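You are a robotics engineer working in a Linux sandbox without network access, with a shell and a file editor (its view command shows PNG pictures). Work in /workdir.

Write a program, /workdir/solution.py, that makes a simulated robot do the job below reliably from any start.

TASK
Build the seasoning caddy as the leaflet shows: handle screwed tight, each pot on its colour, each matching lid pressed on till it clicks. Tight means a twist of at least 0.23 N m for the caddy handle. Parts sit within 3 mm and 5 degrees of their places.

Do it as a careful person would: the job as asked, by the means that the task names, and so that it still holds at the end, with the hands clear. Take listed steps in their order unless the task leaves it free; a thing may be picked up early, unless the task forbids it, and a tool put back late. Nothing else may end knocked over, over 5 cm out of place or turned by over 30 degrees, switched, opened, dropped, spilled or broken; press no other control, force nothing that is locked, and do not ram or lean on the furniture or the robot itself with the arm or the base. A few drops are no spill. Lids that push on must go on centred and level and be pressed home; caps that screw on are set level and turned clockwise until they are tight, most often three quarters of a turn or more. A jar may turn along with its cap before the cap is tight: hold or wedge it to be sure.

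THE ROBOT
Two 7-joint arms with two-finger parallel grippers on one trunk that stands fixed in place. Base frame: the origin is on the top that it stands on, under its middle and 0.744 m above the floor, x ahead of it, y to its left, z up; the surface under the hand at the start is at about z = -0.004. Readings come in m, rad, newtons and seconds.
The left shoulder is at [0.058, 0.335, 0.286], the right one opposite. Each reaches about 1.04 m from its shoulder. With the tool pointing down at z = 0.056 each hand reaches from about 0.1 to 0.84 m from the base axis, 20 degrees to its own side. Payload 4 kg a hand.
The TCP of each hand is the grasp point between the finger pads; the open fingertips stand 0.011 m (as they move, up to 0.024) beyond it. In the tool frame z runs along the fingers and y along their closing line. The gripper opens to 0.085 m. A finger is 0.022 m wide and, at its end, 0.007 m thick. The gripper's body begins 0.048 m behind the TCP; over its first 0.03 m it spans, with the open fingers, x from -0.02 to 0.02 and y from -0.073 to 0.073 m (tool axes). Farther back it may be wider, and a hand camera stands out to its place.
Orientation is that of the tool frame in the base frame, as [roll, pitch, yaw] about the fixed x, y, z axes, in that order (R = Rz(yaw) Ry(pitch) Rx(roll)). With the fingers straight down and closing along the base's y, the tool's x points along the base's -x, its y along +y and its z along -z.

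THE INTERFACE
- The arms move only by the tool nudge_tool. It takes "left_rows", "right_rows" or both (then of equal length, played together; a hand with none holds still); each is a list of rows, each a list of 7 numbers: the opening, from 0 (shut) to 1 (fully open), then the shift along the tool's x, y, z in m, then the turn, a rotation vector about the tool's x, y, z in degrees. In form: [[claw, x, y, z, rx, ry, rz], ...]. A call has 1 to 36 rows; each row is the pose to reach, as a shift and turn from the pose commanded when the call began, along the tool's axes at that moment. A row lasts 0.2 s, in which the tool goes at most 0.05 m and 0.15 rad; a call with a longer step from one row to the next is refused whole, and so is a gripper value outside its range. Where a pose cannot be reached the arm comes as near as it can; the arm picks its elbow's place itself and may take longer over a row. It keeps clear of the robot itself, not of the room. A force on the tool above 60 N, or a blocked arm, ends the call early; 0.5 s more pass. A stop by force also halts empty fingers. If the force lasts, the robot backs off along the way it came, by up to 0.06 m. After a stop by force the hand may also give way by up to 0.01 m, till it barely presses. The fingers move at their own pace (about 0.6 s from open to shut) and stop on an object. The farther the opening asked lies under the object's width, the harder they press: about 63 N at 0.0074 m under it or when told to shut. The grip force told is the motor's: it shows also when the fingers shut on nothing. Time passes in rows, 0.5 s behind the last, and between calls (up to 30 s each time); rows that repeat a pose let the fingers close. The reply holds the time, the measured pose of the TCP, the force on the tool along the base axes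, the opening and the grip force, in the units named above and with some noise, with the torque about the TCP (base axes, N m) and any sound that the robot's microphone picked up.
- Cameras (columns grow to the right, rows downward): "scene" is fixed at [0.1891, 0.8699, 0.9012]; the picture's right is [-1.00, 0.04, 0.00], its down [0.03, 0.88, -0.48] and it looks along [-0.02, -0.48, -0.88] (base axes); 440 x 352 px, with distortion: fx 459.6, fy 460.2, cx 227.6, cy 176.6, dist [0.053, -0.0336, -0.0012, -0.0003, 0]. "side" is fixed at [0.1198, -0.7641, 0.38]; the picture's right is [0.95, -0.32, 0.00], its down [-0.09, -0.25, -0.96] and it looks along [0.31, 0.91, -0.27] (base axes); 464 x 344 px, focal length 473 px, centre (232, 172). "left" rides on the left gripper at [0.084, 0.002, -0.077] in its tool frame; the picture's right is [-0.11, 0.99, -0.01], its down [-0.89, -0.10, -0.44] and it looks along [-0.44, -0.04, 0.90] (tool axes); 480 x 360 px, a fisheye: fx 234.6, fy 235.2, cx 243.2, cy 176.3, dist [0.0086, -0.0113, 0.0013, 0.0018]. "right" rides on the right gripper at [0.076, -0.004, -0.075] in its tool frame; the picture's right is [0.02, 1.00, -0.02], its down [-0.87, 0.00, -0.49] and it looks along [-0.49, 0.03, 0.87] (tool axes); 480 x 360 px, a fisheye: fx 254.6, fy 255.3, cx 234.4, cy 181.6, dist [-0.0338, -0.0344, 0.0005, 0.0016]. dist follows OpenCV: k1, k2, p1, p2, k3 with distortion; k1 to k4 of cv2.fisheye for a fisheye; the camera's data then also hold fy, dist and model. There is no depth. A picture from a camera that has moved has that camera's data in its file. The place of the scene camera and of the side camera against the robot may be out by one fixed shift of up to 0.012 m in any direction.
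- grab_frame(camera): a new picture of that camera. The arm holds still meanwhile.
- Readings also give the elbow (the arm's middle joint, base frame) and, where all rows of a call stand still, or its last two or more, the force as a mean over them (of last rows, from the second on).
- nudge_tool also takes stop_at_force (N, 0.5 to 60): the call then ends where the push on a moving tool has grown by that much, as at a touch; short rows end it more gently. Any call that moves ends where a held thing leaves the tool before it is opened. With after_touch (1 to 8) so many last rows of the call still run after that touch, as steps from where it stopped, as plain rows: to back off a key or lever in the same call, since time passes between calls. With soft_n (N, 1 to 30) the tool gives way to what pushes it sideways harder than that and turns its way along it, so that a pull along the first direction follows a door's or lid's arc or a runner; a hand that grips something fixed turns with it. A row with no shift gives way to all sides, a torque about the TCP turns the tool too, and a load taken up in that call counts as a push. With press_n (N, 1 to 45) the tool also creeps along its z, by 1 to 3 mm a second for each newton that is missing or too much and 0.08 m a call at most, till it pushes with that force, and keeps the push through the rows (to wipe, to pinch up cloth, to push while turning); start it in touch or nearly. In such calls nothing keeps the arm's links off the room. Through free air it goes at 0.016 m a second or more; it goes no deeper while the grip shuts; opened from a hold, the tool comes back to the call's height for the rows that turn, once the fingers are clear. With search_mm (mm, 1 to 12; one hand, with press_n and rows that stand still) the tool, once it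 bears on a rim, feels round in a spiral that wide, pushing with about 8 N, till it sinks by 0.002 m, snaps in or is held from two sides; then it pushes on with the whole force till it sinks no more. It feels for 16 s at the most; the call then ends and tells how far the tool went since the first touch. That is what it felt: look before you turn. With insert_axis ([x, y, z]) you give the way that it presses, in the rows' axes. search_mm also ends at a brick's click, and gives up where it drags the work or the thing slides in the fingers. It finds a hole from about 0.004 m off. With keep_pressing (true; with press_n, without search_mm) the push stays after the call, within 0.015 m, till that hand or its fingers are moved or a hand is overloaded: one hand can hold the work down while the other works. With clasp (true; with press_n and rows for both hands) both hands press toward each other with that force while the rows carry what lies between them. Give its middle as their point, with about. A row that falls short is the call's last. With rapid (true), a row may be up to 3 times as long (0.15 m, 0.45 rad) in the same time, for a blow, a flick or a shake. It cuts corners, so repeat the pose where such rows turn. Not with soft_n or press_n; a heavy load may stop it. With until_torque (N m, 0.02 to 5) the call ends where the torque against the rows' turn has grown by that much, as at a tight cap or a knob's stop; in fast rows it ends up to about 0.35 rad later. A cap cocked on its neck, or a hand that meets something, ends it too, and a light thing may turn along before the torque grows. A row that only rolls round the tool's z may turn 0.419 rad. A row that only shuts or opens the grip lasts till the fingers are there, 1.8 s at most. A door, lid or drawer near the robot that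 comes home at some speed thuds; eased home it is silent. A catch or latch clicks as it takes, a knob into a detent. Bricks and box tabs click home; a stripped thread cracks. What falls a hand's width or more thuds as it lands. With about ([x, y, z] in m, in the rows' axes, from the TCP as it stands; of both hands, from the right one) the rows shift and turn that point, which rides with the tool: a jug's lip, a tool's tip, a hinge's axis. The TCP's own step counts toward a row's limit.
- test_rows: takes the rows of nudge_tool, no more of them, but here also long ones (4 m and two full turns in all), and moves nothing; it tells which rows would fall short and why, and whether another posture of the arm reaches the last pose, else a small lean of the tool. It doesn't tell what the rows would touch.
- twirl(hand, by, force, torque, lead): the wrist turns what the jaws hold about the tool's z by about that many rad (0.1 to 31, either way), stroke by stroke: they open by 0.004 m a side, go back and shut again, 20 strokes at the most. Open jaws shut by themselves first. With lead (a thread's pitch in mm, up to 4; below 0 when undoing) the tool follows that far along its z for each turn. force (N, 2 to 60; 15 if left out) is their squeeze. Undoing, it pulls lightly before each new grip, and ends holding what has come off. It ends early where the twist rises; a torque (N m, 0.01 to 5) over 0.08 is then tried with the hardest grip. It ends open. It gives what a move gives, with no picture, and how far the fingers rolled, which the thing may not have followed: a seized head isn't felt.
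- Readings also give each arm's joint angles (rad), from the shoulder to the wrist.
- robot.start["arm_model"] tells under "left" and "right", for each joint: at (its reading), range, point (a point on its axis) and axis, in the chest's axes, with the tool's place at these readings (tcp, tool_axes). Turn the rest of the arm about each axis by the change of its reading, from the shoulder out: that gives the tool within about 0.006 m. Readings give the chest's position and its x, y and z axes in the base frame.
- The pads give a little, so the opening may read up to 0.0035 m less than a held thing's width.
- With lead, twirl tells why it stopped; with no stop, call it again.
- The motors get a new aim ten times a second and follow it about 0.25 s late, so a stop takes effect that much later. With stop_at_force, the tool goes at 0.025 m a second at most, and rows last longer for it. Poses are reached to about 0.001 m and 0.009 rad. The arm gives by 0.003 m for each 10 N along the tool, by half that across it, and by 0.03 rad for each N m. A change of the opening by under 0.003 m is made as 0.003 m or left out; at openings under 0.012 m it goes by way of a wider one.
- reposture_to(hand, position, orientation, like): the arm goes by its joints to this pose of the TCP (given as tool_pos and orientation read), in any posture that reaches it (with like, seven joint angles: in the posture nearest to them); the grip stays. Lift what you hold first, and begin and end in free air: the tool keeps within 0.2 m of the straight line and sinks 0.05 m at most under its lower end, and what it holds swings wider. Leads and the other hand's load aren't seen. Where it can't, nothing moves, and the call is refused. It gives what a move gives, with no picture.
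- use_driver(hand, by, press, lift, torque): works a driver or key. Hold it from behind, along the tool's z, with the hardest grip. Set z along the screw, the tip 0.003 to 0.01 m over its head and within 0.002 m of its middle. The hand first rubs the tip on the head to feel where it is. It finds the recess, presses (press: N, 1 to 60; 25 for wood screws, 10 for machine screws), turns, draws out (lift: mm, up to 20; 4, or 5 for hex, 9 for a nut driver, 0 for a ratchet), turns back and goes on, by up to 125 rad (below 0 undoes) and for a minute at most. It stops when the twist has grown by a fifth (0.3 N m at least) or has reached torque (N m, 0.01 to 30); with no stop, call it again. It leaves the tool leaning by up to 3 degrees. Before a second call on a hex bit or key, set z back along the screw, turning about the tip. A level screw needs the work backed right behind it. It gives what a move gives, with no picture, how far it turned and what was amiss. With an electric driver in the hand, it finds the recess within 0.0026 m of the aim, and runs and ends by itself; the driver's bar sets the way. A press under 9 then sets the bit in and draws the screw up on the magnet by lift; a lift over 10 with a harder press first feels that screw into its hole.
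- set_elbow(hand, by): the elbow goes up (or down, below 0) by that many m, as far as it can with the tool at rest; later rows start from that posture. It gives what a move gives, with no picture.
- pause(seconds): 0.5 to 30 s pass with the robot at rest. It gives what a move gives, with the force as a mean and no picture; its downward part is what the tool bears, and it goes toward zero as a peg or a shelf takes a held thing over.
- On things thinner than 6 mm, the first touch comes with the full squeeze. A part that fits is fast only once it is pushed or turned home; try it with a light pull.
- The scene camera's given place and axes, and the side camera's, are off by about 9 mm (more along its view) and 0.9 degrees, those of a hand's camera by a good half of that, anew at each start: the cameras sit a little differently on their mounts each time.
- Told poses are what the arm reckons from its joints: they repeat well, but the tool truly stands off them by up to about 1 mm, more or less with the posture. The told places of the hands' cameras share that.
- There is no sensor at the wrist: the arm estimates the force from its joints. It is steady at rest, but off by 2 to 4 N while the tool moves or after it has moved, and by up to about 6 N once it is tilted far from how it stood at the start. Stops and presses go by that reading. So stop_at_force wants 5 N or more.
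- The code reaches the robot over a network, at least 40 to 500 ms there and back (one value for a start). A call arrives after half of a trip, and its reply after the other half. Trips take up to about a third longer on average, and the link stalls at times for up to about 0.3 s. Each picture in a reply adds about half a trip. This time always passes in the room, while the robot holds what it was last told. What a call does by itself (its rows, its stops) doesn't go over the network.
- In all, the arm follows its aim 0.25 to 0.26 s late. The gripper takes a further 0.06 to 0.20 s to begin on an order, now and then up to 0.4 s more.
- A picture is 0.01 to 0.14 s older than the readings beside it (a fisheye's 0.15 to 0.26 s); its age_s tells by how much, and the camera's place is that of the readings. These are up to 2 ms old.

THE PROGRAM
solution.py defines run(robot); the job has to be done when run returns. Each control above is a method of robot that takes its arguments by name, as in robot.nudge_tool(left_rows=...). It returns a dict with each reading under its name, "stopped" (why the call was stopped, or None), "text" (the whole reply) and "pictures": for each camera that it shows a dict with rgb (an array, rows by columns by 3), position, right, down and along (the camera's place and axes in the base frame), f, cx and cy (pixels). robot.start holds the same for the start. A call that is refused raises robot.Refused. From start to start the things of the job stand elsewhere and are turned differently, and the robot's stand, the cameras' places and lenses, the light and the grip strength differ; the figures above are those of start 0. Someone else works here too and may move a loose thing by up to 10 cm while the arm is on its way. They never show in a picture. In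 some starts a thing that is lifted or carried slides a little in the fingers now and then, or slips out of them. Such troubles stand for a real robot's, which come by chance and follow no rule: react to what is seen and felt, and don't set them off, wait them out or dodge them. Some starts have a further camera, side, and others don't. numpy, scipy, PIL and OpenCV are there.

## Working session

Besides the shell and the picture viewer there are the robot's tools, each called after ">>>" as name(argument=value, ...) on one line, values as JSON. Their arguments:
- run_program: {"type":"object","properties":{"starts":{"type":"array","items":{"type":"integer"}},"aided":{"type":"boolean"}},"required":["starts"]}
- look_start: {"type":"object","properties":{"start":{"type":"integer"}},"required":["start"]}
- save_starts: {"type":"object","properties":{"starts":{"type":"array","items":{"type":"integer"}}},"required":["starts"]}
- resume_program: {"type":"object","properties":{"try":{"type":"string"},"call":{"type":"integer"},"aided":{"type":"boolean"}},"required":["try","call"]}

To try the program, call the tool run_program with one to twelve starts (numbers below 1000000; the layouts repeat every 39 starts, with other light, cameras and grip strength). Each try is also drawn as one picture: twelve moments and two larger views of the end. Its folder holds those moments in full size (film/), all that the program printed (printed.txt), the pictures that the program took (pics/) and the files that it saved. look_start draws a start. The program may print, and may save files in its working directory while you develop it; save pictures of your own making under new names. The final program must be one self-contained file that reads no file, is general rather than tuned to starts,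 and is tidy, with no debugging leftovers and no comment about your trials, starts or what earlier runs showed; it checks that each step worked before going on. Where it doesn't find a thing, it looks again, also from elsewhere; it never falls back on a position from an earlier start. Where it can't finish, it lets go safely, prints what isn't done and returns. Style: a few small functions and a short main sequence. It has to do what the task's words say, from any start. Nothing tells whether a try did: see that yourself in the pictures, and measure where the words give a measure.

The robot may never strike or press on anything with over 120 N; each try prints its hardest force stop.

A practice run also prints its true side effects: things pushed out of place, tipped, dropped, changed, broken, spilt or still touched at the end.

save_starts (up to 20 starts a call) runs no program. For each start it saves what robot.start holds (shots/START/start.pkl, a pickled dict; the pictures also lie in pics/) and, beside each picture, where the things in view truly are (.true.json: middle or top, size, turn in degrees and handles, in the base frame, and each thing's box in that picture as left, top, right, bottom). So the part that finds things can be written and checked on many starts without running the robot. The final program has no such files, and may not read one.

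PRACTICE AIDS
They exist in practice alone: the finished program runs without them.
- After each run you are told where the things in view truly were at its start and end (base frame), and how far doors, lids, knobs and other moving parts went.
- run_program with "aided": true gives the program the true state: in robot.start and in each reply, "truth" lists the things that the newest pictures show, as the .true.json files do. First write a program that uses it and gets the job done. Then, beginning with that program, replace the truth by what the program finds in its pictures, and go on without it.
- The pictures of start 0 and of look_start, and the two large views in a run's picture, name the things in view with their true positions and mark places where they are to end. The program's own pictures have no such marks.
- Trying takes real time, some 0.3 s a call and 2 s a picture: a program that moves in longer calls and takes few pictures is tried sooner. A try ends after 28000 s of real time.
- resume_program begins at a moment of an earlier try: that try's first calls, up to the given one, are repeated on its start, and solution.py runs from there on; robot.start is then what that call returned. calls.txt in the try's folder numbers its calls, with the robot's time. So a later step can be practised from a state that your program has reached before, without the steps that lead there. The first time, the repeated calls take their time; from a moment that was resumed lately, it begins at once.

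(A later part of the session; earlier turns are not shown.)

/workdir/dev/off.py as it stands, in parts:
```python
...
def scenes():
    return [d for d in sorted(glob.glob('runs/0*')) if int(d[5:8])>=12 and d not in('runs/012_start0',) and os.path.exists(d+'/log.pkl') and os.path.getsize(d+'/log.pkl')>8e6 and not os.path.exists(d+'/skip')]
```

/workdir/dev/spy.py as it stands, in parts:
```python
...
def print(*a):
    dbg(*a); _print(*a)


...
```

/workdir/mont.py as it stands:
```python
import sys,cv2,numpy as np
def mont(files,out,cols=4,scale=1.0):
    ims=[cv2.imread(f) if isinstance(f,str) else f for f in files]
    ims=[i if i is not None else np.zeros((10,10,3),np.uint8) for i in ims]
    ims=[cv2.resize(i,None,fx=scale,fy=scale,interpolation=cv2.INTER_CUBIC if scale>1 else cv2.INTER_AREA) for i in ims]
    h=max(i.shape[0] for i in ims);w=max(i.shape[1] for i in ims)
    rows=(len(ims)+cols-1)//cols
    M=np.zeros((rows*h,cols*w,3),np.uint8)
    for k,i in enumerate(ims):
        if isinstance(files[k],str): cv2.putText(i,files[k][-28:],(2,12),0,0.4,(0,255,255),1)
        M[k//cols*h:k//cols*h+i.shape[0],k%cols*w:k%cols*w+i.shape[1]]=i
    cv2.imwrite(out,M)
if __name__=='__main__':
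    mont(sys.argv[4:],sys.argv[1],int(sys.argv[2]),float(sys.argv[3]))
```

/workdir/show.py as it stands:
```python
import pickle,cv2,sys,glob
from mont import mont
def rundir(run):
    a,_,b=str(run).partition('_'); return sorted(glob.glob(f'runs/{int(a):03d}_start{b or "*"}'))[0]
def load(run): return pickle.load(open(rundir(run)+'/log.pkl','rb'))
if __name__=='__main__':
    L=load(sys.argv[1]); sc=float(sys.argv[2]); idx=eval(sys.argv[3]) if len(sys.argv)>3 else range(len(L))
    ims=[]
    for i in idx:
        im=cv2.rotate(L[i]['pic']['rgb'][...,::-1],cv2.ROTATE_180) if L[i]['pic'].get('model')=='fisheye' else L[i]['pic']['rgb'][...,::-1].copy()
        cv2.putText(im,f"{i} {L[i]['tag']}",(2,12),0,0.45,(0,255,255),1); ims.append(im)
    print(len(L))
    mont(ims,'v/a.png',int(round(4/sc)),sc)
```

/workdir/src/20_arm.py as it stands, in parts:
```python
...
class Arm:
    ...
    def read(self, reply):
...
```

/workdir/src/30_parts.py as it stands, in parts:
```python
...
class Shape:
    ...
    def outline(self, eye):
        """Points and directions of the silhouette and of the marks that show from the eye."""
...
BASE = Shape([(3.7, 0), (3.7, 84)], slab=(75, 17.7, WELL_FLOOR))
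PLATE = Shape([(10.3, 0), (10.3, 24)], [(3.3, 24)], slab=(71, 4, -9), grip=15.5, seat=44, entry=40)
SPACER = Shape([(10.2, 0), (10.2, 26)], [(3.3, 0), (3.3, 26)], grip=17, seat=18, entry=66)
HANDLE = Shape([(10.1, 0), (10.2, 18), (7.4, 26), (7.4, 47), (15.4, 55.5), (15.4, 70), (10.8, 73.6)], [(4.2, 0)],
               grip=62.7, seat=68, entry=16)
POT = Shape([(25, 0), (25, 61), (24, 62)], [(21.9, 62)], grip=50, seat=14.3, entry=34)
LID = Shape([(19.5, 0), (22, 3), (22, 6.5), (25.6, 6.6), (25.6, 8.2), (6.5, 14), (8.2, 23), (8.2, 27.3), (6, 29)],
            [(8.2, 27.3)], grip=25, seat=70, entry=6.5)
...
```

View /workdir/v/a.png

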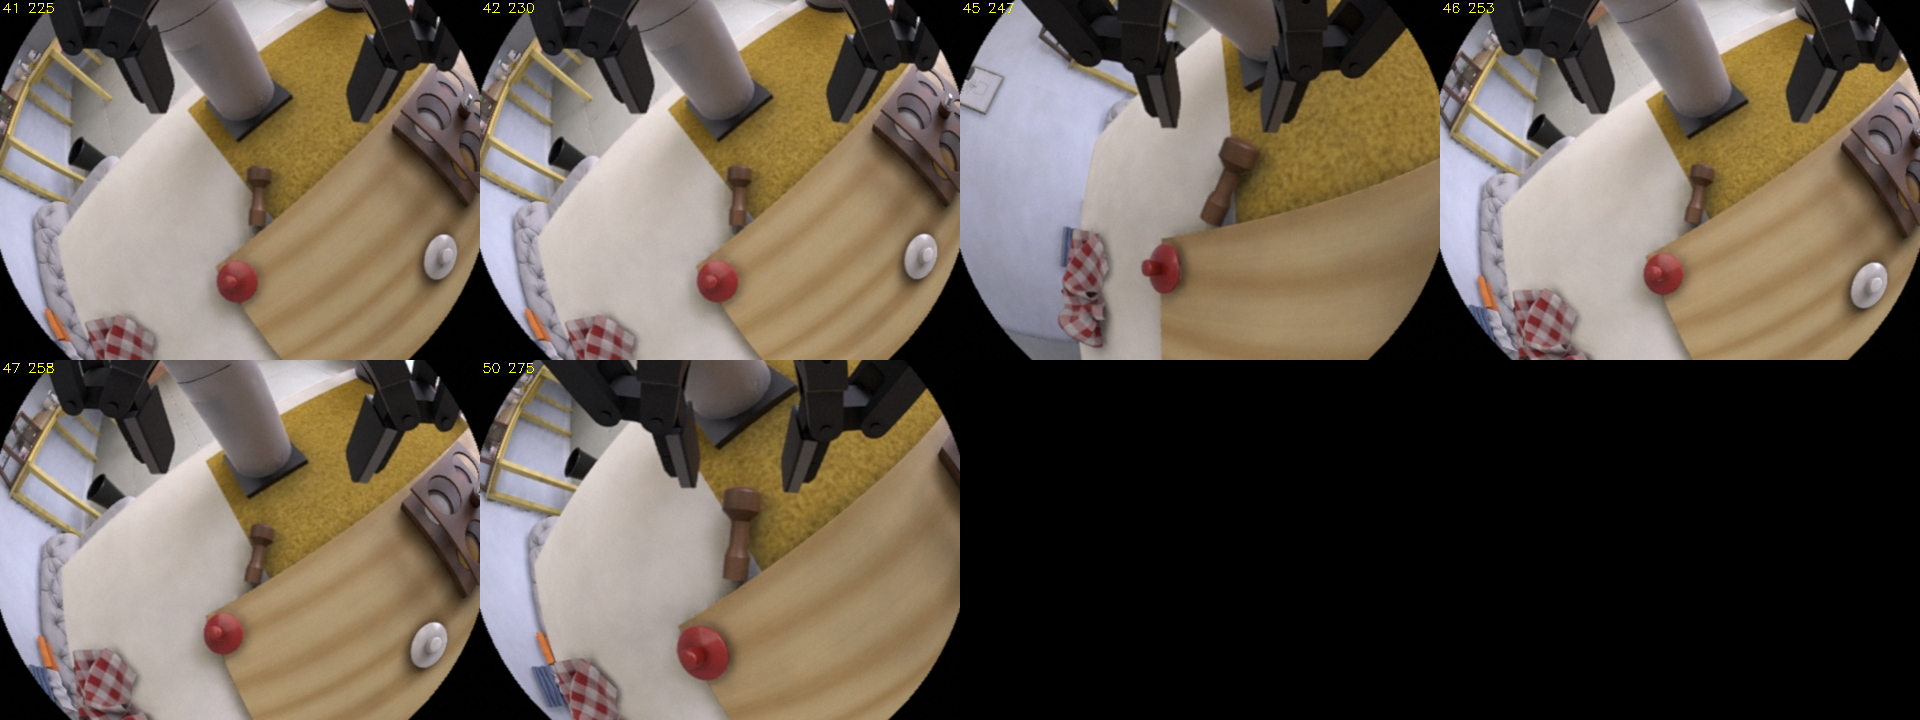

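```bash
cd /workdir && grep -v '^   #' runs/016_start25/dbg.txt | cut -c1-170 | grep -v -E "survey|caddy base|STROKE 165" | head -70; echo =====;  grep -v '^   #' runs/016_start26/dbg.txt | cut -c1-170 | grep -v -E "survey" | head -16
```

```text
* calibrated base pic24 [ 0.2716 -0.3388  0.048 ] tilt0.0 ERR[ 0.6  0.2 -0. ] tt0 dyaw-0.3 0.0010732281786190235
* refind spacer pic26 [ 0.145  -0.2678  0.0072] tilt0.0 ERR[1.  0.2 0.2] tt0 0.71 0.71 [0.79]
PLAN spacer left 3.2 10.0 10.0 True
* approach spacer pic27 [ 0.1448 -0.2683  0.0067] tilt0.0 ERR[ 0.8 -0.3 -0.3] tt0 [0.8]
* in hand spacer pic28 [ 0.2715 -0.3387  0.24  ] tilt0.2 ERR[0.5 0.3 0. ] tt0 [0.81] grid -0.0 -0.0 0.0 foot moved [0.1 0.2 0.1] [-0.   0.1  0. ]
* in hand spacer pic29 [ 0.2724 -0.3389  0.1182] tilt0.3 ERR[ 0.4  0.1 -0.8] tt0 [0.66] grid -0.001 0.001 0.0 foot moved [-0.7  0.1  0.9] [-0.   0.1  0. ]
LOWER [ 0.2 -0.6 -0.6]
* SEAT spacer pic31 [ 0.2717 -0.338   0.0357] tilt0.5 ERR[ 0.7  1.  -0.3] tt0 [0.54] 0.37 [ 0.1  0.5 -0.5] 0.5 -0.0
* refind plate pic33 [ 0.3312 -0.5956  0.0166] tilt0.0 ERR[0.2 0.4 0.6] tt0 dyaw-0.2 0.87 0.87 [1.01]
PLAN plate right 1.7 10.0 10.0 True
* approach plate pic36 [ 0.3309 -0.5956  0.0169] tilt0.0 ERR[-0.1  0.4  0.9] tt0 dyaw-0.2 [0.98]
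* in hand plate pic37 [ 0.2721 -0.3393  0.2294] tilt0.4 ERR[ 0.1 -0.3  1.4] tt1 dyaw0.5 [0.83] grid 0.001 0.01 0.0 foot moved [ 2.1 -0.1 10.9] [ 0.2  0.2 -0.9]
* in hand plate pic38 [ 0.2712 -0.3388  0.1184] tilt0.2 ERR[0.2 0.2 1.4] tt0 dyaw0.0 [0.85] grid -0.0 -0.0 0.0 foot moved [-0.1  0.  -0. ] [ 0.1 -0.1 -0.1]
LOWER [-0.2 -0.5 27.8]
SEARCHED [ 1.1 -1.1  2. ]
LOWER [ 1.3 -1.1  2. ]
* SEAT plate pic40 [ 0.2707 -0.3392  0.064 ] tilt0.8 ERR[-0.3 -0.2  1. ] tt0 dyaw0.4 [0.82] 0.73 [ 0.5 -0.6  1.1] 0.8 0.4
* refind handle pic42 [ 0.2663 -0.4444  0.0173] tilt82.2 ERR[-0.7  0.6 -0.7] tt83 0.52 0.52 [0.7]
PLAN handle right 12.7 26.0 60.0 True
* approach handle pic45 [ 0.2663 -0.4445  0.0171] tilt81.7 ERR[-0.7  0.5 -0.9] tt83 [0.67]
The handle: it slipped out of the fingers.
* refind handle pic47 [ 0.3623 -0.4315  0.0177] tilt83.6 ERR[ 1.3  0.5 -0.3] tt84 0.012712900291420451 0.63 [0.76]
* refind handle pic49 [ 0.362  -0.4314  0.0175] tilt82.9 ERR[ 1.   0.6 -0.5] tt84 0.56 0.56 [0.69]
PLAN handle right 15.6 27.0 60.0 True
* approach handle pic52 [ 0.3616 -0.4317  0.0172] tilt83.9 ERR[ 0.6  0.3 -0.8] tt84 [0.66]
* in hand handle pic53 [ 0.2696 -0.3357  0.224 ] tilt0.1 ERR[-0.4  2.3 -1. ] tt3 [0.4] grid -0.003 0.001 0.0 foot moved [-3.1  0.1  1. ] [ 0. -0. -0.]
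* in hand handle pic54 [ 0.2696 -0.3393  0.1443] tilt0.1 ERR[-0.4  2.7 -0.7] tt3 [0.44] grid -0.0 -0.0 0.0 foot moved [ 0.   0.2 -0.1] [ 0.  0. -0.]
LOWER [ 0.6 -0.3 17.9]
SEARCHED [-0.1  1.5  5.5]
LOWER [-0.1  1.5  5.4]
* SEAT handle pic56 [ 0.2705 -0.338   0.1215] tilt0.4 ERR[-0.5  0.  -0.5] tt0 [0.76] 0.68 [0.6 0.8 6.1] 0.4 -0.0
STROKE 162 [-1.5242 -1.3427 -0.5211] [([0.269, -0.338, 0.048], -97.0), ([0.269, -0.339, 0.063], 90.0), ([0.269, -0.338, 0.119], -33.0)]
STROKE 78 [2.5758 1.8573 1.1789] [([0.273, -0.338, 0.048], -94.0), ([0.273, -0.338, 0.063], 92.0), ([0.273, -0.338, 0.116], 144.0)]
STROKE 1 [ 1.2758 -0.1427  1.0789] [([0.273, -0.338, 0.048], -89.0), ([0.273, -0.338, 0.063], 97.0), ([0.273, -0.338, 0.116], 143.0)]
* SEAT handle pic72 [ 0.2728 -0.338   0.1149] tilt0.2 ERR[-0.2  0.  -1.1] tt0 [0.69] 0.62 [ 2.1  0.3 -0.5] 0.2 -0.0
* refind green pot pic74 [ 0.3205 -0.0028  0.0362] tilt0.0 ERR[0.5 0.2 0.2] tt0 0.6 0.6 [0.82]
PLAN green pot right 2.7 10.0 10.0 True
* approach green pot pic75 [ 0.3201 -0.0025  0.0375] tilt0.0 ERR[0.1 0.5 1.5] tt0 [0.76]
* in hand green pot pic76 [ 0.3138 -0.3754  0.228 ] tilt1.3 ERR[-0.2 -0.4  1. ] tt0 [0.75] grid -0.0 -0.0 0.0 foot moved [-0.8  0.2 -0.1] [-0.  -1.4  0. ]
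* in hand green pot pic77 [ 0.3148 -0.3722  0.1005] tilt0.1 ERR[-0.2 -0.2  1.5] tt2 [0.76] grid -0.0 -0.0 0.0 foot moved [-0.1  0.1 -0.1] [-0.  -0.2  0. ]
LOWER [ 0.4 -0.1  5.8]
SEARCHED [-1.4 -1.7  3.2]
LOWER [-1.5 -1.7  3.3]
SEARCHED [-2.1 -0.9  4.1]
LOWER [-1.6 -1.   3.3]
SEARCHED [-2.3 -1.4  3.2]
* caddy MOVED base pic79 [ 0.2775 -0.3334  0.0479] tilt0.0 ERR[-0.5  0.6 -0.1] tt0 dyaw5.0 0.59
* SEAT green pot pic79 [ 0.316  -0.3727  0.0553] tilt1.9 ERR[1.  1.3 1.3] tt6 [0.68] 0.5 [ 1.4 -0.8  3.8] 1.9 0.1
The green pot: it is not in its place.
* refind green pot pic81 [ 0.3136 -0.3731  0.0528] tilt0.0 ERR[-1.4  0.9 -1.2] tt6 0.48 0.48 [0.69]
PLAN green pot right 3.5 10.0 10.0 True
* approach green pot pic82 [ 0.3135 -0.3739  0.0538] tilt0.0 ERR[-1.5  0.1 -0.2] tt6 [0.79]
* in hand green pot pic83 [ 0.3163 -0.373   0.2243] tilt3.8 ERR[-1.7  0.   0.3] tt6 [0.76] grid -0.001 -0.0 3.0 foot moved [ 2.3  0.2 -0.8] [-0.   3.8  0. ]
* in hand green pot pic84 [ 0.3145 -0.3731  0.1001] tilt0.3 ERR[-0.5 -0.1  1.1] tt2 [0.76] grid -0.0 -0.0 0.0 foot moved [ 0.4  0.3 -0.2] [-0.   0.2  0. ]
LOWER [ 0.1 -0.5  4.5]
SEARCHED [-1.7  1.1  3. ]
LOWER [-1.8  1.1  2.9]
SEARCHED [-2.1  0.7  2.8]
LOWER [-2.4  0.6  2.8]
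SEARCHED [-2.4  1.2  3.2]
* SEAT green pot pic86 [ 0.3125 -0.372   0.0545] tilt2.4 ERR[-1.5 -0.   0.5] tt5 [0.84] 0.6 [-0.   0.9  3.1] 2.4 -0.1
The green pot: it is not in its place.
* refind green pot pic88 [ 0.3121 -0.3714  0.0529] tilt0.0 ERR[-1.9  0.6 -1.1] tt5 0.52 0.52 [0.74]
PLAN green pot right 3.5 10.0 10.0 True
* approach green pot pic89 [ 0.3123 -0.372   0.0533] tilt0.0 ERR[-1.7 -0.  -0.7] tt5 [0.79]
* in hand green pot pic90 [ 0.3139 -0.3713  0.2245] tilt3.6 ERR[-1.1 -0.3  0.5] tt5 [0.76] grid -0.001 -0.001 3.0 foot moved [ 2.5  0.2 -1.6] [-0.   3.6  0. ]
* in hand green pot pic91 [ 0.312  -0.3715  0.0999] tilt0.3 ERR[-1.  -0.5  0.9] tt2 [0.77] grid -0.0 -0.0 0.0 foot moved [ 0.3  0.1 -0.2] [-0.   0.3  0. ]
LOWER [0.5 0.3 5.5]
SEARCHED [-0.8  0.2  2.5]
LOWER [-0.3  0.4  2.5]
=====
* calibrated base pic24 [0.3516 0.2432 0.0475] tilt0.0 ERR[-0.4 -0.8  0.5] tt0 dyaw-0.1 0.0009833450562794243
* refind spacer pic26 [0.18   0.3559 0.008 ] tilt0.0 ERR[ 0.  -0.1  1. ] tt0 0.67 0.67 [0.87]
PLAN spacer right 3.8 20.0 20.0 True
* approach spacer pic27 [0.1801 0.3557 0.0086] tilt0.0 ERR[ 0.1 -0.3  1.6] tt0 [0.95]
* in hand spacer pic28 [0.3514 0.2429 0.2408] tilt0.2 ERR[-0.6 -1.1  0.8] tt0 [0.77] grid -0.0 -0.0 0.0 foot moved [0.1 0.3 0.1] [-0.  -0.2  0. ]
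* caddy base pic28 [0.3513 0.2431 0.0475] tilt0.0 ERR[-0.7 -0.9  0.5] tt0 dyaw-0.2 0.91
* in hand spacer pic29 [0.3514 0.2425 0.1134] tilt0.2 ERR[-0.6 -0.5  1.4] tt0 [0.69] grid -0.0 -0.0 0.0 foot moved [0.1 0.1 0.1] [-0.  -0.2  0. ]
* caddy base pic29 [0.3511 0.2433 0.0475] tilt0.0 ERR[-0.9 -0.7  0.5] tt0 dyaw-0.2 0.87
LOWER [-0.   0.3 49.6]
SEARCHED [ -3.  -12.   -1.1]
LOWER [ -3.5 -12.7  -1.2]
* caddy base pic31 [0.3502 0.2384 0.0475] tilt0.0 ERR[2.2 7.4 0.5] tt0 dyaw0.1 0.4
* caddy MOVED base pic31 [0.3485 0.231  0.0475] tilt0.0 ERR[ 0.5 -0.   0.5] tt0 dyaw0.2 0.89
* SEAT spacer pic31 [0.3512 0.2428 0.0394] tilt0.1 ERR[ 3.2 11.8  3.4] tt0 [0.18] 0.15 [ 0.1 -0.5  2.7] 0.1 -0.0
The spacer: it is not on the caddy.
* caddy base pic55 [0.3486 0.231  0.0473] tilt0.0 ERR[ 0.6 -0.   0.3] tt0 dyaw0.2 0.93
```

```bash
cd /workdir && python3 - <<'E'
from show import load
L=load('16_25')
last=None
for i,l in enumerate(L[:80]):
    T={t['name']:t for t in l['truth']}
    r=[(n[:9],T[n]['centre'],T[n]['yaw'],T[n]['tilt']) for n in('caddy base','four hole plate') if n in T]
    if i>=36 and r!=last: print(i,r)
    last=r
print(T['caddy base']); print(T.keys())
E
grep -A14 "in hand spacer pic29" runs/016_start26/dbg.txt | cut -c1-420 | head -9; grep -B3 -A6 "left the tool\|slipped" runs/016_start25/dbg.txt | cut -c1-300 | head -14
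```

```text
37 [('caddy bas', [0.271, -0.339, 0.048], -95.0, 0), ('four hole', [0.272, -0.339, 0.228], 85.0, 1)]
38 [('caddy bas', [0.271, -0.339, 0.048], -95.0, 0), ('four hole', [0.271, -0.339, 0.117], 85.0, 0)]
39 [('caddy bas', [0.271, -0.339, 0.048], -95.0, 0), ('four hole', [0.271, -0.339, 0.063], 85.0, 0)]
46 [('caddy bas', [0.271, -0.339, 0.048], -95.0, 0), ('four hole', [0.271, -0.339, 0.063], 91.0, 0)]
55 [('caddy bas', [0.271, -0.338, 0.048], -96.0, 0), ('four hole', [0.271, -0.339, 0.063], 91.0, 0)]
59 [('caddy bas', [0.271, -0.338, 0.048], -96.0, 0), ('four hole', [0.271, -0.338, 0.063], 91.0, 0)]
60 [('caddy bas', [0.269, -0.338, 0.048], -95.0, 0), ('four hole', [0.269, -0.338, 0.063], 91.0, 0)]
61 [('caddy bas', [0.272, -0.338, 0.048], -96.0, 0), ('four hole', [0.272, -0.338, 0.063], 90.0, 0)]
62 [('caddy bas', [0.27, -0.339, 0.048], -97.0, 0), ('four hole', [0.27, -0.339, 0.063], 89.0, 0)]
63 [('caddy bas', [0.269, -0.338, 0.048], -97.0, 0), ('four hole', [0.269, -0.339, 0.063], 90.0, 0)]
64 [('caddy bas', [0.273, -0.337, 0.048], -98.0, 0), ('four hole', [0.273, -0.337, 0.063], 88.0, 0)]
65 [('caddy bas', [0.27, -0.338, 0.048], -97.0, 0), ('four hole', [0.27, -0.339, 0.063], 89.0, 0)]
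66 [('caddy bas', [0.274, -0.337, 0.048], -96.0, 0), ('four hole', [0.273, -0.338, 0.063], 90.0, 0)]
67 [('caddy bas', [0.271, -0.339, 0.048], -96.0, 0), ('four hole', [0.271, -0.339, 0.063], 90.0, 0)]
68 [('caddy bas', [0.274, -0.337, 0.048], -95.0, 0), ('four hole', [0.274, -0.338, 0.063], 91.0, 0)]
69 [('caddy bas', [0.273, -0.338, 0.048], -94.0, 0), ('four hole', [0.273, -0.338, 0.063], 92.0, 0)]
70 [('caddy bas', [0.273, -0.338, 0.048], -89.0, 0), ('four hole', [0.273, -0.338, 0.063], 97.0, 0)]
78 [('caddy bas', [0.278, -0.334, 0.048], -96.0, 0), ('four hole', [0.278, -0.334, 0.063], 90.0, 0)]
{'name': 'caddy base', 'centre': [0.278, -0.334, 0.048], 'size': [0.162, 0.162, 0.091], 'yaw': -96.0, 'tilt': 0, 'foot_top_z': [0.003, 0.093]}
dict_keys(['caddy base', 'wooden spacer', 'four hole plate', 'yellow seasoning pot', 'white seasoning pot', 'green seasoning pot', 'red seasoning pot', 'caddy handle', 'yellow pot lid', 'white pot lid', 'green pot lid', 'red pot lid', 'bamboo board', 'yellow t-shirt'])
* in hand spacer pic29 [0.3514 0.2425 0.1134] tilt0.2 ERR[-0.6 -0.5  1.4] tt0 [0.69] grid -0.0 -0.0 0.0 foot moved [0.1 0.1 0.1] [-0.  -0.2  0. ]
* caddy base pic29 [0.3511 0.2433 0.0475] tilt0.0 ERR[-0.9 -0.7  0.5] tt0 dyaw-0.2 0.87
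   #130 nudge r 1 t326 p[0.3499, 0.2381, 0.1326] q[1.03, 0.72, -0.02, 1.45, -0.17, 0.65, -2.67] F[2.2, 0.8, 0.4] T[-0.05, 0.22, 0.14] w0.0206 g46.7  
   #131 nudge r 33 t330 p[0.3506, 0.2386, 0.1054] q[1.03, 0.76, -0.02, 1.47, -0.18, 0.59, -2.66] F[0.9, 0.6, -1.1] T[0.02, 0.15, 0.0] w0.0206 g47.0 {'stop_at_force': 8} ["stopped in row 18 (right hand): the force on the tool changed by as much as was asked; the commanded pose now lies on the row's line, as far along as "]
LOWER [-0.   0.3 49.6]
   #132 nudge r 10 t346 p[0.3513, 0.2284, 0.0546] q[1.02, 0.82, -0.02, 1.55, -0.23, 0.43, -2.61] F[6.8, 4.7, 6.8] T[-0.16, 0.22, 0.22] w0.0206 g47.1 {'press_n': 12, 'insert_axis': [0.3382, 0.0024, 0.9411], 'search_mm': 4} ['the right tool went since the first touch: [0.0003, -0.0101, -0.0016]']
   #133 nudge r 1 t347 p[0.3488, 0.2273, 0.0548] q[1.03, 0.82, -0.02, 1.56, -0.23, 0.44, -2.61] F[3.9, 3.0, 4.5] T[-0.09, 0.08, 0.13] w0.0206 g46.9  
   #134 nudge r 1 t348 p[0.3476, 0.2263, 0.0547] q[1.03, 0.82, -0.02, 1.56, -0.23, 0.44, -2.61] F[4.0, 1.2, 2.2] T[0.16, 0.21, 0.13] w0.0206 g46.4  
SEARCHED [ -3.  -12.   -1.1]
   #243 nudge r 15 t552 p[0.2973, -0.4605, 0.0388] q[-0.64, 0.71, -0.01, 2.02, -0.14, 0.85, -2.66] F[2.4, -1.6, 1.0] T[0.23, 0.1, 0.23] w0.0451 g0.1 {'stop_at_force': 8} 
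   #244 nudge r 1 t554 p[0.2981, -0.4607, 0.0386] q[-0.64, 0.71, -0.01, 2.02, -0.14, 0.86, -2.66] F[1.2, -1.9, 0.8] T[0.25, 0.09, 0.04] w0.0337 g23.4  
   #245 nudge r 5 t555 p[0.2976, -0.4603, 0.0791] q[-0.63, 0.61, 0.0, 2.01, -0.14, 0.96, -2.66] F[0.9, -1.3, -0.8] T[0.21, 0.06, -0.22] w0.0337 g23.5  
   #246 nudge r 5 t557 p[0.2978, -0.4607, 0.2057] q[-0.63, 0.36, 0.01, 1.87, -0.11, 1.34, -2.71] F[0.8, -1.9, 0.1] T[0.23, 0.03, -0.11] w0.0266 g0.1  ['stopped in row 4 (right hand): the held thing left the tool; the commanded pose is now the measured one']
   #247 nudge r 3 t558 p[0.2974, -0.4607, 0.2357] q[-0.62, 0.32, 0.02, 1.82, -0.11, 1.43, -2.72] F[1.8, -1.3, 0.2] T[0.18, 0.06, -0.18] w0.0266 g0.1  
   #248 nudge r 1 t559 p[0.2973, -0.4608, 0.26] q[-0.62, 0.29, 0.02, 1.78, -0.11, 1.51, -2.73] F[1.6, -0.8, -0.2] T[0.1, 0.06, -0.26] w0.0266 g0.0  
The handle: it slipped out of the fingers.
   #249 repos r 0 t562 p[0.2365, -0.5042, 0.2599] q[-0.98, 0.11, 0.09, 1.97, -0.23, 1.34, -2.25] F[1.9, 0.6, 0.2] T[-0.1, 0.25, -0.21] w0.0266 g0.1  
   #250 nudge r 2 t563 p[0.2367, -0.5039, 0.1983] q[-1.02, 0.21, 0.04, 2.09, -0.25, 1.14, -2.2] F[1.0, -1.1, 0.7] T[0.13, 0.15, -0.04] w0.0266 g0.1  
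   #251 nudge r 1 t564 p[0.2365, -0.504, 0.1986] q[-1.02, 0.2, 0.04, 2.09, -0.25, 1.14, -2.2] F[0.8, -0.9, 0.5] T[0.1, 0.15, -0.01] w0.0851 g0.0  
   #252 pic 46 right
   #253 nudge r 2 t566 p[0.2366, -0.5042, 0.2603] q[-1.0, 0.11, 0.06, 1.97, -0.23, 1.34, -2.26] F[1.2, -1.2, -0.5] T[-0.08, 0.12, -0.16] w0.0851 g0.2  
   #254 repos r 0 t571 p[0.2482, -0.4572, 0.2596] q[-0.82, -0.09, -0.07, 2.11, -0.12, 1.19, -0.5] F[2.1, -1.3, 2.0] T[0.04, 0.25, 0.03] w0.0851 g0.1  
```

```bash
cd /workdir && grep -B7 -E "STROKE (55|3|159) " runs/016_start31/dbg.txt | sed -E "s/'insert_axis': \[[^]]*\],? ?//" | cut -c1-420 | grep -v " pic "; grep -B7 -E "STROKE (78|1) " runs/016_start25/dbg.txt | sed -E "s/'insert_axis': \[[^]]*\],? ?//" | cut -c1-220| grep -v " pic "; grep -o -E " w0\.0[0-9]+ g[0-9]{2}\.[0-9]" runs/016_start25/dbg.txt | cut -c1-12 | uniq | awk '{printf "%s %s; ",$1,$2}' | cut -c1-900
```

```text
   #381 nudge r 1 t805 p[0.3155, 0.1296, 0.143] q[0.86, 0.69, -0.34, 1.46, 0.24, 1.03, 2.34] F[1.9, 0.3, 0.0] T[-0.03, 0.33, -0.04] w0.0415 g0.0  
   #382 nudge r 1 t806 p[0.3158, 0.1293, 0.1431] q[0.86, 0.69, -0.34, 1.46, 0.24, 1.03, 2.34] F[2.6, -0.2, 0.4] T[-0.05, 0.42, -0.07] w0.0305 g90.8  
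   #383 nudge r 6 t808 p[0.3158, 0.1295, 0.143] q[0.86, 0.69, -0.34, 1.46, 0.25, 1.03, 2.34] F[-1.5, -8.9, 29.6] T[-0.43, 0.64, -0.08] w0.0305 g90.4 {'press_n': 30, } 
   #384 nudge r 33 t818 p[0.3161, 0.1303, 0.1423] q[1.26, 0.67, 0.33, 1.48, -0.24, 1.03, -0.05] F[0.1, -0.6, -0.1] T[-0.13, 0.21, 0.26] w0.0305 g90.0 {'press_n': 30, 'until_torque': 0.36} ['stopped in row 33 (right hand): the torque grew by the amount asked; the commanded pose is now the measured one']
   #385 nudge r 1 t819 p[0.3162, 0.1305, 0.1423] q[1.26, 0.67, 0.33, 1.48, -0.24, 1.03, -0.05] F[0.8, 1.0, -1.0] T[-0.15, 0.26, 0.27] w0.0413 g0.1  
   #386 nudge r 1 t820 p[0.3161, 0.1304, 0.1423] q[1.26, 0.67, 0.33, 1.48, -0.24, 1.03, -0.05] F[0.7, 1.0, -0.9] T[-0.15, 0.25, 0.28] w0.0413 g0.2  
STROKE 159 [ 0.7217  1.154  -2.2109] [([0.316, 0.13, 0.042], -94.0), ([0.316, 0.13, 0.056], -4.0), ([0.316, 0.13, 0.106], -128.0)]
--
   #446 nudge r 33 t970 p[0.3159, 0.1298, 0.1433] q[0.71, 0.76, -0.63, 1.45, 0.48, 1.09, 2.17] F[2.1, 0.5, -2.4] T[0.05, 0.65, 0.09] w0.042 g0.2  
   #447 nudge r 1 t972 p[0.3158, 0.1298, 0.1431] q[0.71, 0.76, -0.63, 1.45, 0.48, 1.09, 2.17] F[1.5, 1.1, -2.0] T[0.06, 0.62, 0.13] w0.0305 g93.9  
   #448 nudge r 6 t973 p[0.3158, 0.13, 0.143] q[0.71, 0.76, -0.63, 1.45, 0.48, 1.09, 2.16] F[-2.3, -8.9, 29.9] T[-0.25, 0.87, 0.12] w0.0305 g93.7 {'press_n': 30, } 
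   #449 nudge r 33 t977 p[0.316, 0.1301, 0.1429] q[0.83, 0.7, -0.4, 1.45, 0.3, 1.05, 1.35] F[0.3, -0.2, -0.3] T[-0.15, 0.18, 0.19] w0.0305 g93.5 {'press_n': 30, 'until_torque': 0.36} ['stopped in row 13 (right hand): the torque grew by the amount asked; the commanded pose is now the measured one']
   #450 nudge r 1 t978 p[0.316, 0.1304, 0.1427] q[0.83, 0.7, -0.4, 1.45, 0.3, 1.05, 1.35] F[0.8, 1.4, -0.9] T[-0.17, 0.21, 0.18] w0.0413 g0.1  
   #451 nudge r 1 t979 p[0.316, 0.1303, 0.1426] q[0.83, 0.7, -0.4, 1.45, 0.3, 1.05, 1.35] F[0.8, 1.4, -0.9] T[-0.18, 0.21, 0.18] w0.0415 g0.1  
STROKE 55 [ 0.6217  1.054  -1.9109] [([0.317, 0.13, 0.042], -92.0), ([0.317, 0.13, 0.056], -2.0), ([0.317, 0.13, 0.103], -93.0)]
   #453 nudge r 11 t982 p[0.3156, 0.13, 0.1442] q[0.7, 0.76, -0.65, 1.45, 0.49, 1.1, 2.15] F[0.6, 0.8, -1.2] T[-0.19, 0.22, 0.1] w0.0415 g0.1  
   #454 nudge r 1 t984 p[0.3155, 0.13, 0.1442] q[0.7, 0.76, -0.65, 1.45, 0.48, 1.1, 2.15] F[1.1, 0.4, -1.1] T[-0.14, 0.33, 0.05] w0.03 g93.3  
   #455 nudge r 6 t986 p[0.3156, 0.1302, 0.1442] q[0.7, 0.76, -0.65, 1.45, 0.49, 1.09, 2.15] F[-2.4, -8.5, 30.0] T[-0.26, 0.68, 0.23] w0.03 g94.1 {'press_n': 30, } 
   #456 nudge r 33 t987 p[0.3157, 0.1299, 0.1443] q[0.7, 0.75, -0.64, 1.45, 0.48, 1.09, 2.1] F[-0.4, -1.6, 0.2] T[0.19, -0.02, 0.16] w0.03 g93.3 {'press_n': 30, 'until_torque': 0.36} ['stopped in row 3 (right hand): the torque grew by the amount asked; the commanded pose is now the measured one']
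   #457 nudge r 1 t988 p[0.3157, 0.1302, 0.1441] q[0.7, 0.75, -0.64, 1.45, 0.48, 1.09, 2.1] F[-0.2, -0.9, -1.6] T[0.24, 0.03, 0.16] w0.0413 g0.0  
   #458 nudge r 1 t989 p[0.3157, 0.1302, 0.1442] q[0.7, 0.75, -0.64, 1.45, 0.48, 1.09, 2.1] F[-0.2, -0.8, -1.6] T[0.22, 0.03, 0.15] w0.0413 g0.1  
STROKE 3 [ 0.3217  0.954  -0.3109] [([0.317, 0.131, 0.042], -89.0), ([0.317, 0.131, 0.056], 1.0), ([0.317, 0.131, 0.103], -96.0)]
   #408 nudge r 1 t926 p[0.2718, -0.3383, 0.1619] q[0.27, -0.0, 0.32, 2.42, -0.0, 0.72, 0.31] F[3.0, 0.1, 0.9] T[0.0, 0.33, -0.02] w0.0455 g0.0  
   #409 nudge r 1 t927 p[0.2718, -0.3383, 0.162] q[0.27, -0.0, 0.32, 2.42, -0.0, 0.72, 0.31] F[2.9, 0.3, 1.3] T[0.02, 0.31, -0.03] w0.0337 g39.8  
   #410 nudge r 6 t929 p[0.2719, -0.3383, 0.1619] q[0.26, -0.0, 0.32, 2.42, -0.0, 0.72, 0.31] F[-3.7, 0.9, 30.8] T[0.04, 0.46, -0.03] w0.0337 g39.8 {'press_n': 30, } 
   #411 nudge r 33 t934 p[0.2724, -0.3361, 0.1619] q[0.29, -0.0, 0.33, 2.42, -0.0, 0.72, -1.07] F[-0.3, -2.2, 0.9] T[0.3, 0.11, -0.06] w0.0337 g39.5 {'press_n': 30, 'until_torque': 0.36} ['stopped in row 17 (right hand):
   #412 nudge r 1 t935 p[0.2733, -0.3363, 0.1617] q[0.29, 0.0, 0.33, 2.42, -0.0, 0.72, -1.06] F[1.0, -1.4, 1.3] T[0.18, 0.13, -0.12] w0.0451 g0.1  
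   #413 nudge r 1 t936 p[0.2733, -0.3363, 0.1617] q[0.29, 0.0, 0.33, 2.42, -0.0, 0.72, -1.06] F[1.1, -1.4, 1.4] T[0.19, 0.14, -0.11] w0.0451 g0.0  
STROKE 78 [2.5758 1.8573 1.1789] [([0.273, -0.338, 0.048], -94.0), ([0.273, -0.338, 0.063], 92.0), ([0.273, -0.338, 0.116], 144.0)]
--
   #416 nudge r 1 t941 p[0.2719, -0.3383, 0.1603] q[0.26, 0.0, 0.31, 2.42, -0.0, 0.72, 0.31] F[0.9, -1.5, 2.4] T[0.04, 0.01, 0.02] w0.034 g40.1  
   #417 nudge r 6 t943 p[0.2719, -0.3383, 0.1603] q[0.26, 0.0, 0.31, 2.42, -0.0, 0.72, 0.31] F[-5.8, -0.3, 31.6] T[0.01, 0.13, 0.01] w0.034 g39.6 {'press_n': 30, } 
   #418 nudge r 33 t944 p[0.2717, -0.3381, 0.1603] q[0.26, 0.0, 0.31, 2.42, -0.0, 0.72, 0.28] F[0.7, -1.3, 7.2] T[0.8, 0.45, -0.04] w0.034 g39.9 {'press_n': 30, 'until_torque': 0.36} ['stopped in row 2 (right hand): the 
   #419 nudge r 1 t945 p[0.2714, -0.3382, 0.1605] q[0.26, 0.0, 0.31, 2.42, -0.0, 0.72, 0.28] F[1.1, -0.4, -2.7] T[0.1, 0.2, -0.16] w0.034 g39.9  
   #420 nudge r 1 t946 p[0.2721, -0.3383, 0.1617] q[0.26, 0.0, 0.31, 2.42, 0.0, 0.72, 0.28] F[0.8, 0.6, 1.5] T[-0.09, 0.12, -0.09] w0.0451 g0.0  
   #421 nudge r 1 t947 p[0.272, -0.3383, 0.1616] q[0.26, 0.0, 0.31, 2.42, 0.0, 0.72, 0.28] F[0.7, 0.8, 1.6] T[-0.12, 0.11, -0.09] w0.0451 g0.0  
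STROKE 1 [ 1.2758 -0.1427  1.0789] [([0.273, -0.338, 0.048], -89.0), ([0.273, -0.338, 0.063], 97.0), ([0.273, -0.338, 0.116], 143.0)]
w0.0218 g23; w0.0218 g22; w0.0218 g23; w0.0218 g22; w0.0218 g23; w0.0215 g23; w0.0215 g22; w0.0215 g23; w0.0215 g22; w0.0215 g23; w0.0215 g22; w0.0337 g23; w0.034 g26.; w0.034 g27.; w0.034 g23.; w0.034 g24.; w0.0344 g39; w0.0344 g40; w0.0344 g39; w0.0344 g40; w0.0344 g39; w0.034 g39.; w0.034 g40.; w0.034 g39.; w0.034 g40.; w0.034 g39.; w0.034 g40.; w0.034 g39.; w0.034 g40.; w0.034 g39.; w0.034 g40.; w0.034 g39.; w0.034 g40.; w0.034 g39.; w0.034 g40.; w0.034 g39.; w0.034 g40.; w0.0337 g39; w0.034 g40.; w0.034 g39.; w0.0533 g23; w0.0533 g22; w0.0533 g23; w0.0533 g22; w0.0533 g23; w0.0533 g22; w0.0533 g23; w0.0533 g22; w0.0533 g23; w0.0533 g22; w0.0533 g23; w0.054 g23.; w0.054 g22.; w0.054 g23.; 
```

```bash
cd /workdir && grep -n -E "^ *44[5-8]" runs/016_start31/calls.txt | cut -c1-150; cat > solution.py <<'E'
import numpy as np
def run(robot):
    def show(tag,r):
        extra=[l[:90] for l in r["text"].split("\n") if not l.startswith(("left","right_","chest","time_s","right joints"))]
        print(tag,'yaw %.1f'%np.degrees(r['right_orientation'][2]),'Fz',r['right_contact_force'][2],'Tz',r['right_ft_torque'][2],extra or '')
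    g=0.2
    show('grip',robot.nudge_tool(right_rows=[[g,0,0,0,0,0,0]]))
    show('press',robot.nudge_tool(right_rows=[[g,0,0,0,0,0,0]]*6,press_n=30,keep_pressing=True))
    total=0
    for d in [15,15,10]+[4]*10+[6]*8:
        n=int(d/2)
        r=robot.nudge_tool(right_rows=[[g,0,0,0,0,0,d*min(1,(i+1)/n)] for i in range(n+3)],press_n=30,keep_pressing=True)
        total+=d
        show(total,r)
        if total%12==8 or total>120:
            T={t['name']:t for t in robot.grab_frame(camera='right')['truth']}
            print('   ',[T[n]['yaw'] for n in ("caddy base","four hole plate","caddy handle") if n in T])
        if 'crack' in r['text']: break
    raise SystemExit
E
```

```text
445:445 970.2 s nudge_tool
446:446 971.5 s nudge_tool
447:447 973.3 s nudge_tool
448:448 977.3 s nudge_tool
```

>>> resume_program(try="016_start31", call=446, aided=true)

```text
start 31: the program ran to its end; ended at 1002 s after 32 calls; force stops 0; side effects: cd base is still touched; cd plate is still touched; picture: runs/017_start31/film.png
truly, at the start (base frame, m): caddy base middle [0.321, 0.129, 0.042], turned -95.0 degrees; wooden spacer middle [0.225, -0.042, 0.001], turned -94.0 degrees; four hole plate middle [0.422, -0.114, 0.013], turned 2.0 degrees; red seasoning pot middle [0.211, 0.019, 0.021], turned -164.0 degrees; white seasoning pot middle [0.451, 0.294, 0.032], turned -102.0 degrees; yellow seasoning pot middle [0.41, 0.408, 0.032], turned 38.0 degrees; green seasoning pot middle [0.443, 0.18, 0.032], turned -105.0 degrees; caddy handle middle [0.251, -0.117, 0.01], turned 180.0 degrees; red pot lid middle [0.474, 0.087, 0.016], turned -165.0 degrees; white pot lid middle [0.187, 0.249, 0.006], turned -17.0 degrees; yellow pot lid middle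 [0.293, -0.212, 0.016], turned 7.0 degrees; green pot lid middle [0.316, 0.345, 0.016], turned 129.0 degrees; bamboo board middle [0.36, 0.124, -0.003], turned -85.0 degrees; yellow t-shirt middle [0.283, 0.688, 0.023], its own corners (two of the hem, then the upper outer ends) [[0.295, 0.61, -0.007], [0.28, 0.681, -0.007], [0.377, 0.745, -0.007], [0.211, 0.627, -0.007]], the middle of its top edge [0.299, 0.773, -0.003], 21% lying open
truly, at the end (base frame, m): caddy base middle [0.312, 0.117, 0.042], turned -128.0 degrees; wooden spacer middle [0.311, 0.117, 0.032], turned -159.0 degrees; four hole plate middle [0.312, 0.116, 0.056], turned -8.0 degrees; red seasoning pot middle [0.211, 0.019, 0.021], turned -164.0 degrees; white seasoning pot middle [0.45, 0.294, 0.032], turned -102.0 degrees; yellow seasoning pot middle [0.409, 0.409, 0.032], turned 38.0 degrees; green seasoning pot middle [0.456, 0.175, 0.032], turned -96.0 degrees; caddy handle middle [0.28, 0.116, 0.03], turned -132.0 degrees; red pot lid middle [0.473, 0.088, 0.016], turned -165.0 degrees; white pot lid middle [0.187, 0.249, 0.006], turned -17.0 degrees; yellow pot lid middle [0.291, -0.211, 0.016], turned 6.0 degrees; green pot lid middle [0.316, 0.346, 0.016], turned 129.0 degrees; bamboo board middle [0.359, 0.125, -0.003], turned -85.0 degrees; yellow t-shirt middle [0.283, 0.688, 0.023], its own corners (two of the hem, then the upper outer ends) [[0.295, 0.61, -0.007], [0.28, 0.681, -0.007], [0.377, 0.745, -0.007], [0.211, 0.627, -0.007]], the middle of its top edge [0.299, 0.773, -0.003], 21% lying open
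grip yaw -71.7 Fz -1.0 Tz 0.21 
press yaw -71.7 Fz 29.3 Tz 0.35 
15 yaw -86.4 Fz 29.8 Tz 0.37 
30 yaw -101.2 Fz 28.9 Tz 0.29 
40 yaw -111.4 Fz 29.7 Tz 0.3 
44 yaw -115.5 Fz 30.1 Tz 0.4 
    [-124.0, 0.0, -117.0]
48 yaw -119.3 Fz 30.1 Tz 0.46 
52 yaw -123.4 Fz 30.4 Tz 0.38 
56 yaw -127.4 Fz 30.5 Tz 0.46 
    [-124.0, -1.0, -117.0]
60 yaw -131.4 Fz 30.2 Tz 0.39 
64 yaw -135.4 Fz 30.8 Tz 0.44 
68 yaw -139.7 Fz 29.5 Tz 0.41 
    [-124.0, -1.0, -116.0]
72 yaw -143.8 Fz 30.1 Tz 0.41 
76 yaw -147.5 Fz 30.4 Tz 0.35 
80 yaw -151.8 Fz 30.5 Tz 0.27 
    [-124.0, -2.0, -117.0]
86 yaw -157.7 Fz 29.0 Tz 0.38 
92 yaw -163.5 Fz 29.8 Tz 0.32 
    [-126.0, -4.0, -119.0]
98 yaw -169.6 Fz 31.0 Tz 0.39 
104 yaw -175.3 Fz 29.7 Tz 0.43 
    [-126.0, -5.0, -121.0]
110 yaw 178.4 Fz 29.3 Tz 0.4 
116 yaw 172.7 Fz 29.1 Tz 0.2 
    [-128.0, -6.0, -123.0]
122 yaw 166.5 Fz 29.6 Tz 0.48 
    [-128.0, -7.0, -122.0]
128 yaw 160.5 Fz 29.0 Tz 0.46 
    [-128.0, -8.0, -132.0]
```

```bash
cd /workdir && cat dev/ed.py t2.py t6.py build.sh; cp -r src /workdir/dev/src_016; python3 - <<'E'
exec(open('dev/off.py').read())
print(scenes())
import time
for sh in (BASE,PLATE,HANDLE,POT,LID,SPACER):
    t=time.time()
    for _ in range(10): p=sh.outline(np.array([100,50,250.]))
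    print(len(p[0]),len(sh.skin),round((time.time()-t)*100,1),'ms')
import resource; print(resource.getrusage(0).ru_maxrss/1e3)
E
```

```text
def sub(f,*pairs):
    s=open(f).read()
    for a,b in zip(pairs[::2],pairs[1::2]):
        assert s.count(a)==1,(f,a,s.count(a)); s=s.replace(a,b)
    open(f,'w').write(s)
def cut(f,a,b,new):
    s=open(f).read(); i=s.index(a); j=s.index(b,i) if b else len(s); open(f,'w').write(s[:i]+new+s[j:])
GEO,ARM,PARTS,VIS,PLANS,BENCH,STEPS=["src/"+n+".py" for n in "10_geometry 20_arm 30_parts 40_vision 50_plans 60_bench 70_steps".split()]
exec(open('dev/off.py').read())
S=[d for d in scenes() if len(sys.argv)<3 or re.search(sys.argv[2],d)]
for d in S[int(sys.argv[1])::2]:
    b,VS,T=survey_scene(d); o=[]; t0=time.time()
    if not T: continue
    def note(p,what,sc):
        t=T[true_name(p)]; e=(p.middle()-t['centre'])*1e3
        o.append(f'{sc:.2f}'[1:] if norm(e)<5 and min(abs(p.tilt()-t['tilt']),abs(180-p.tilt()-t['tilt']) if p.shape is SPACER else 99)<8 else f'BAD({p.name} {sc:.2f} {e.round()} {p.tilt():.0f}/{t["tilt"]})')
    b.find_loose(VS); print(d[5:],*o,round(time.time()-t0))
exec(open('dev/off.py').read())
from tr import truth
F={int(d.split('start')[1]):f for d,f in {**pickle.load(open('found0.pkl','rb')),**pickle.load(open('found1.pkl','rb'))}.items()}
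def tscene(s,flip=0):
    T=truth(s); A=fake_arms(s); tb=T['caddy base']; size=tb['size'][0]/150
    base=Part('caddy base',BASE); base.size=size; base.pose=shift(np.r_[tb['centre'][:2],tb['foot_top_z'][0]])@turn(Z,tb['yaw'])
    P={p.name:p for p in all_parts(size)}
    order=['wooden spacer','four hole plate','caddy handle']+[c+' seasoning pot' for c in COLOURS]+[c+' pot lid' for c in COLOURS]
    out=[]
    for n in order:
        p=P[n]
        if s in F: p.pose=F[s][n]
        elif n in T: t=T[n]; p.pose=shift(np.array(t['centre']))@turn(Z,t['yaw']+flip+(-105 if 'handle' in n else 90*('plate' not in n)))@turn(Y,t['tilt'])@shift(-size*p.shape.height/2*Z)
        else: continue
        out.append(p)
    def seat(p):
        w=WELLS[COLOURS.index(p.colour)] if p.colour!='wood' else 0
        return base.pose@shift(p.size*(w+p.shape.seat*Z))
    return types.SimpleNamespace(arms=list(A.values()),base=base,parts=[base]+out,failures=[],seat=seat)
if __name__=='__main__':
  for s in eval(sys.argv[1]):
    b=tscene(s,int(sys.argv[2])); o=[]; t0=time.time()
    for p in b.parts[1:]:
      w=''
      for k in range(3):
        try: pl=best_plan(b,p)
        except Trouble: w+='NONE'; break
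        w+=f"{pl.arm.name[0]}{angle(axis_of(p.pose@pl.grasp),-Z):.0f}/{angle(axis_of(pl.goal),-Z):.0f}:{pl.cost:.0f}" if pl.cost>5 or k else pl.arm.name[0]
        p.pose=pl.goal@inv(pl.grasp)
        if pl.final: break
        w+='>'
      o.append(w); p.pose=b.seat(p)
    print(s,'*'*(s in F),*o,round(time.time()-t0))
#!/bin/bash
cd /workdir
if [ "$1" = final ]; then cat src/*.py | grep -v '# DEV$' > solution.py; else cat src/*.py $1 dev/spy.py > solution.py; fi
python3 -m py_compile solution.py && wc -l solution.py
['runs/013_start0', 'runs/013_start14', 'runs/013_start16', 'runs/013_start2', 'runs/013_start21', 'runs/013_start24', 'runs/013_start26', 'runs/013_start29', 'runs/013_start31', 'runs/013_start33', 'runs/013_start37', 'runs/015_start17', 'runs/015_start8', 'runs/016_start21', 'runs/016_start25', 'runs/016_start26', 'runs/016_start31']
417 1098 3.1 ms
464 1144 3.1 ms
84 918 0.7 ms
156 1390 0.5 ms
98 704 0.9 ms
64 308 0.3 ms
87.212
```

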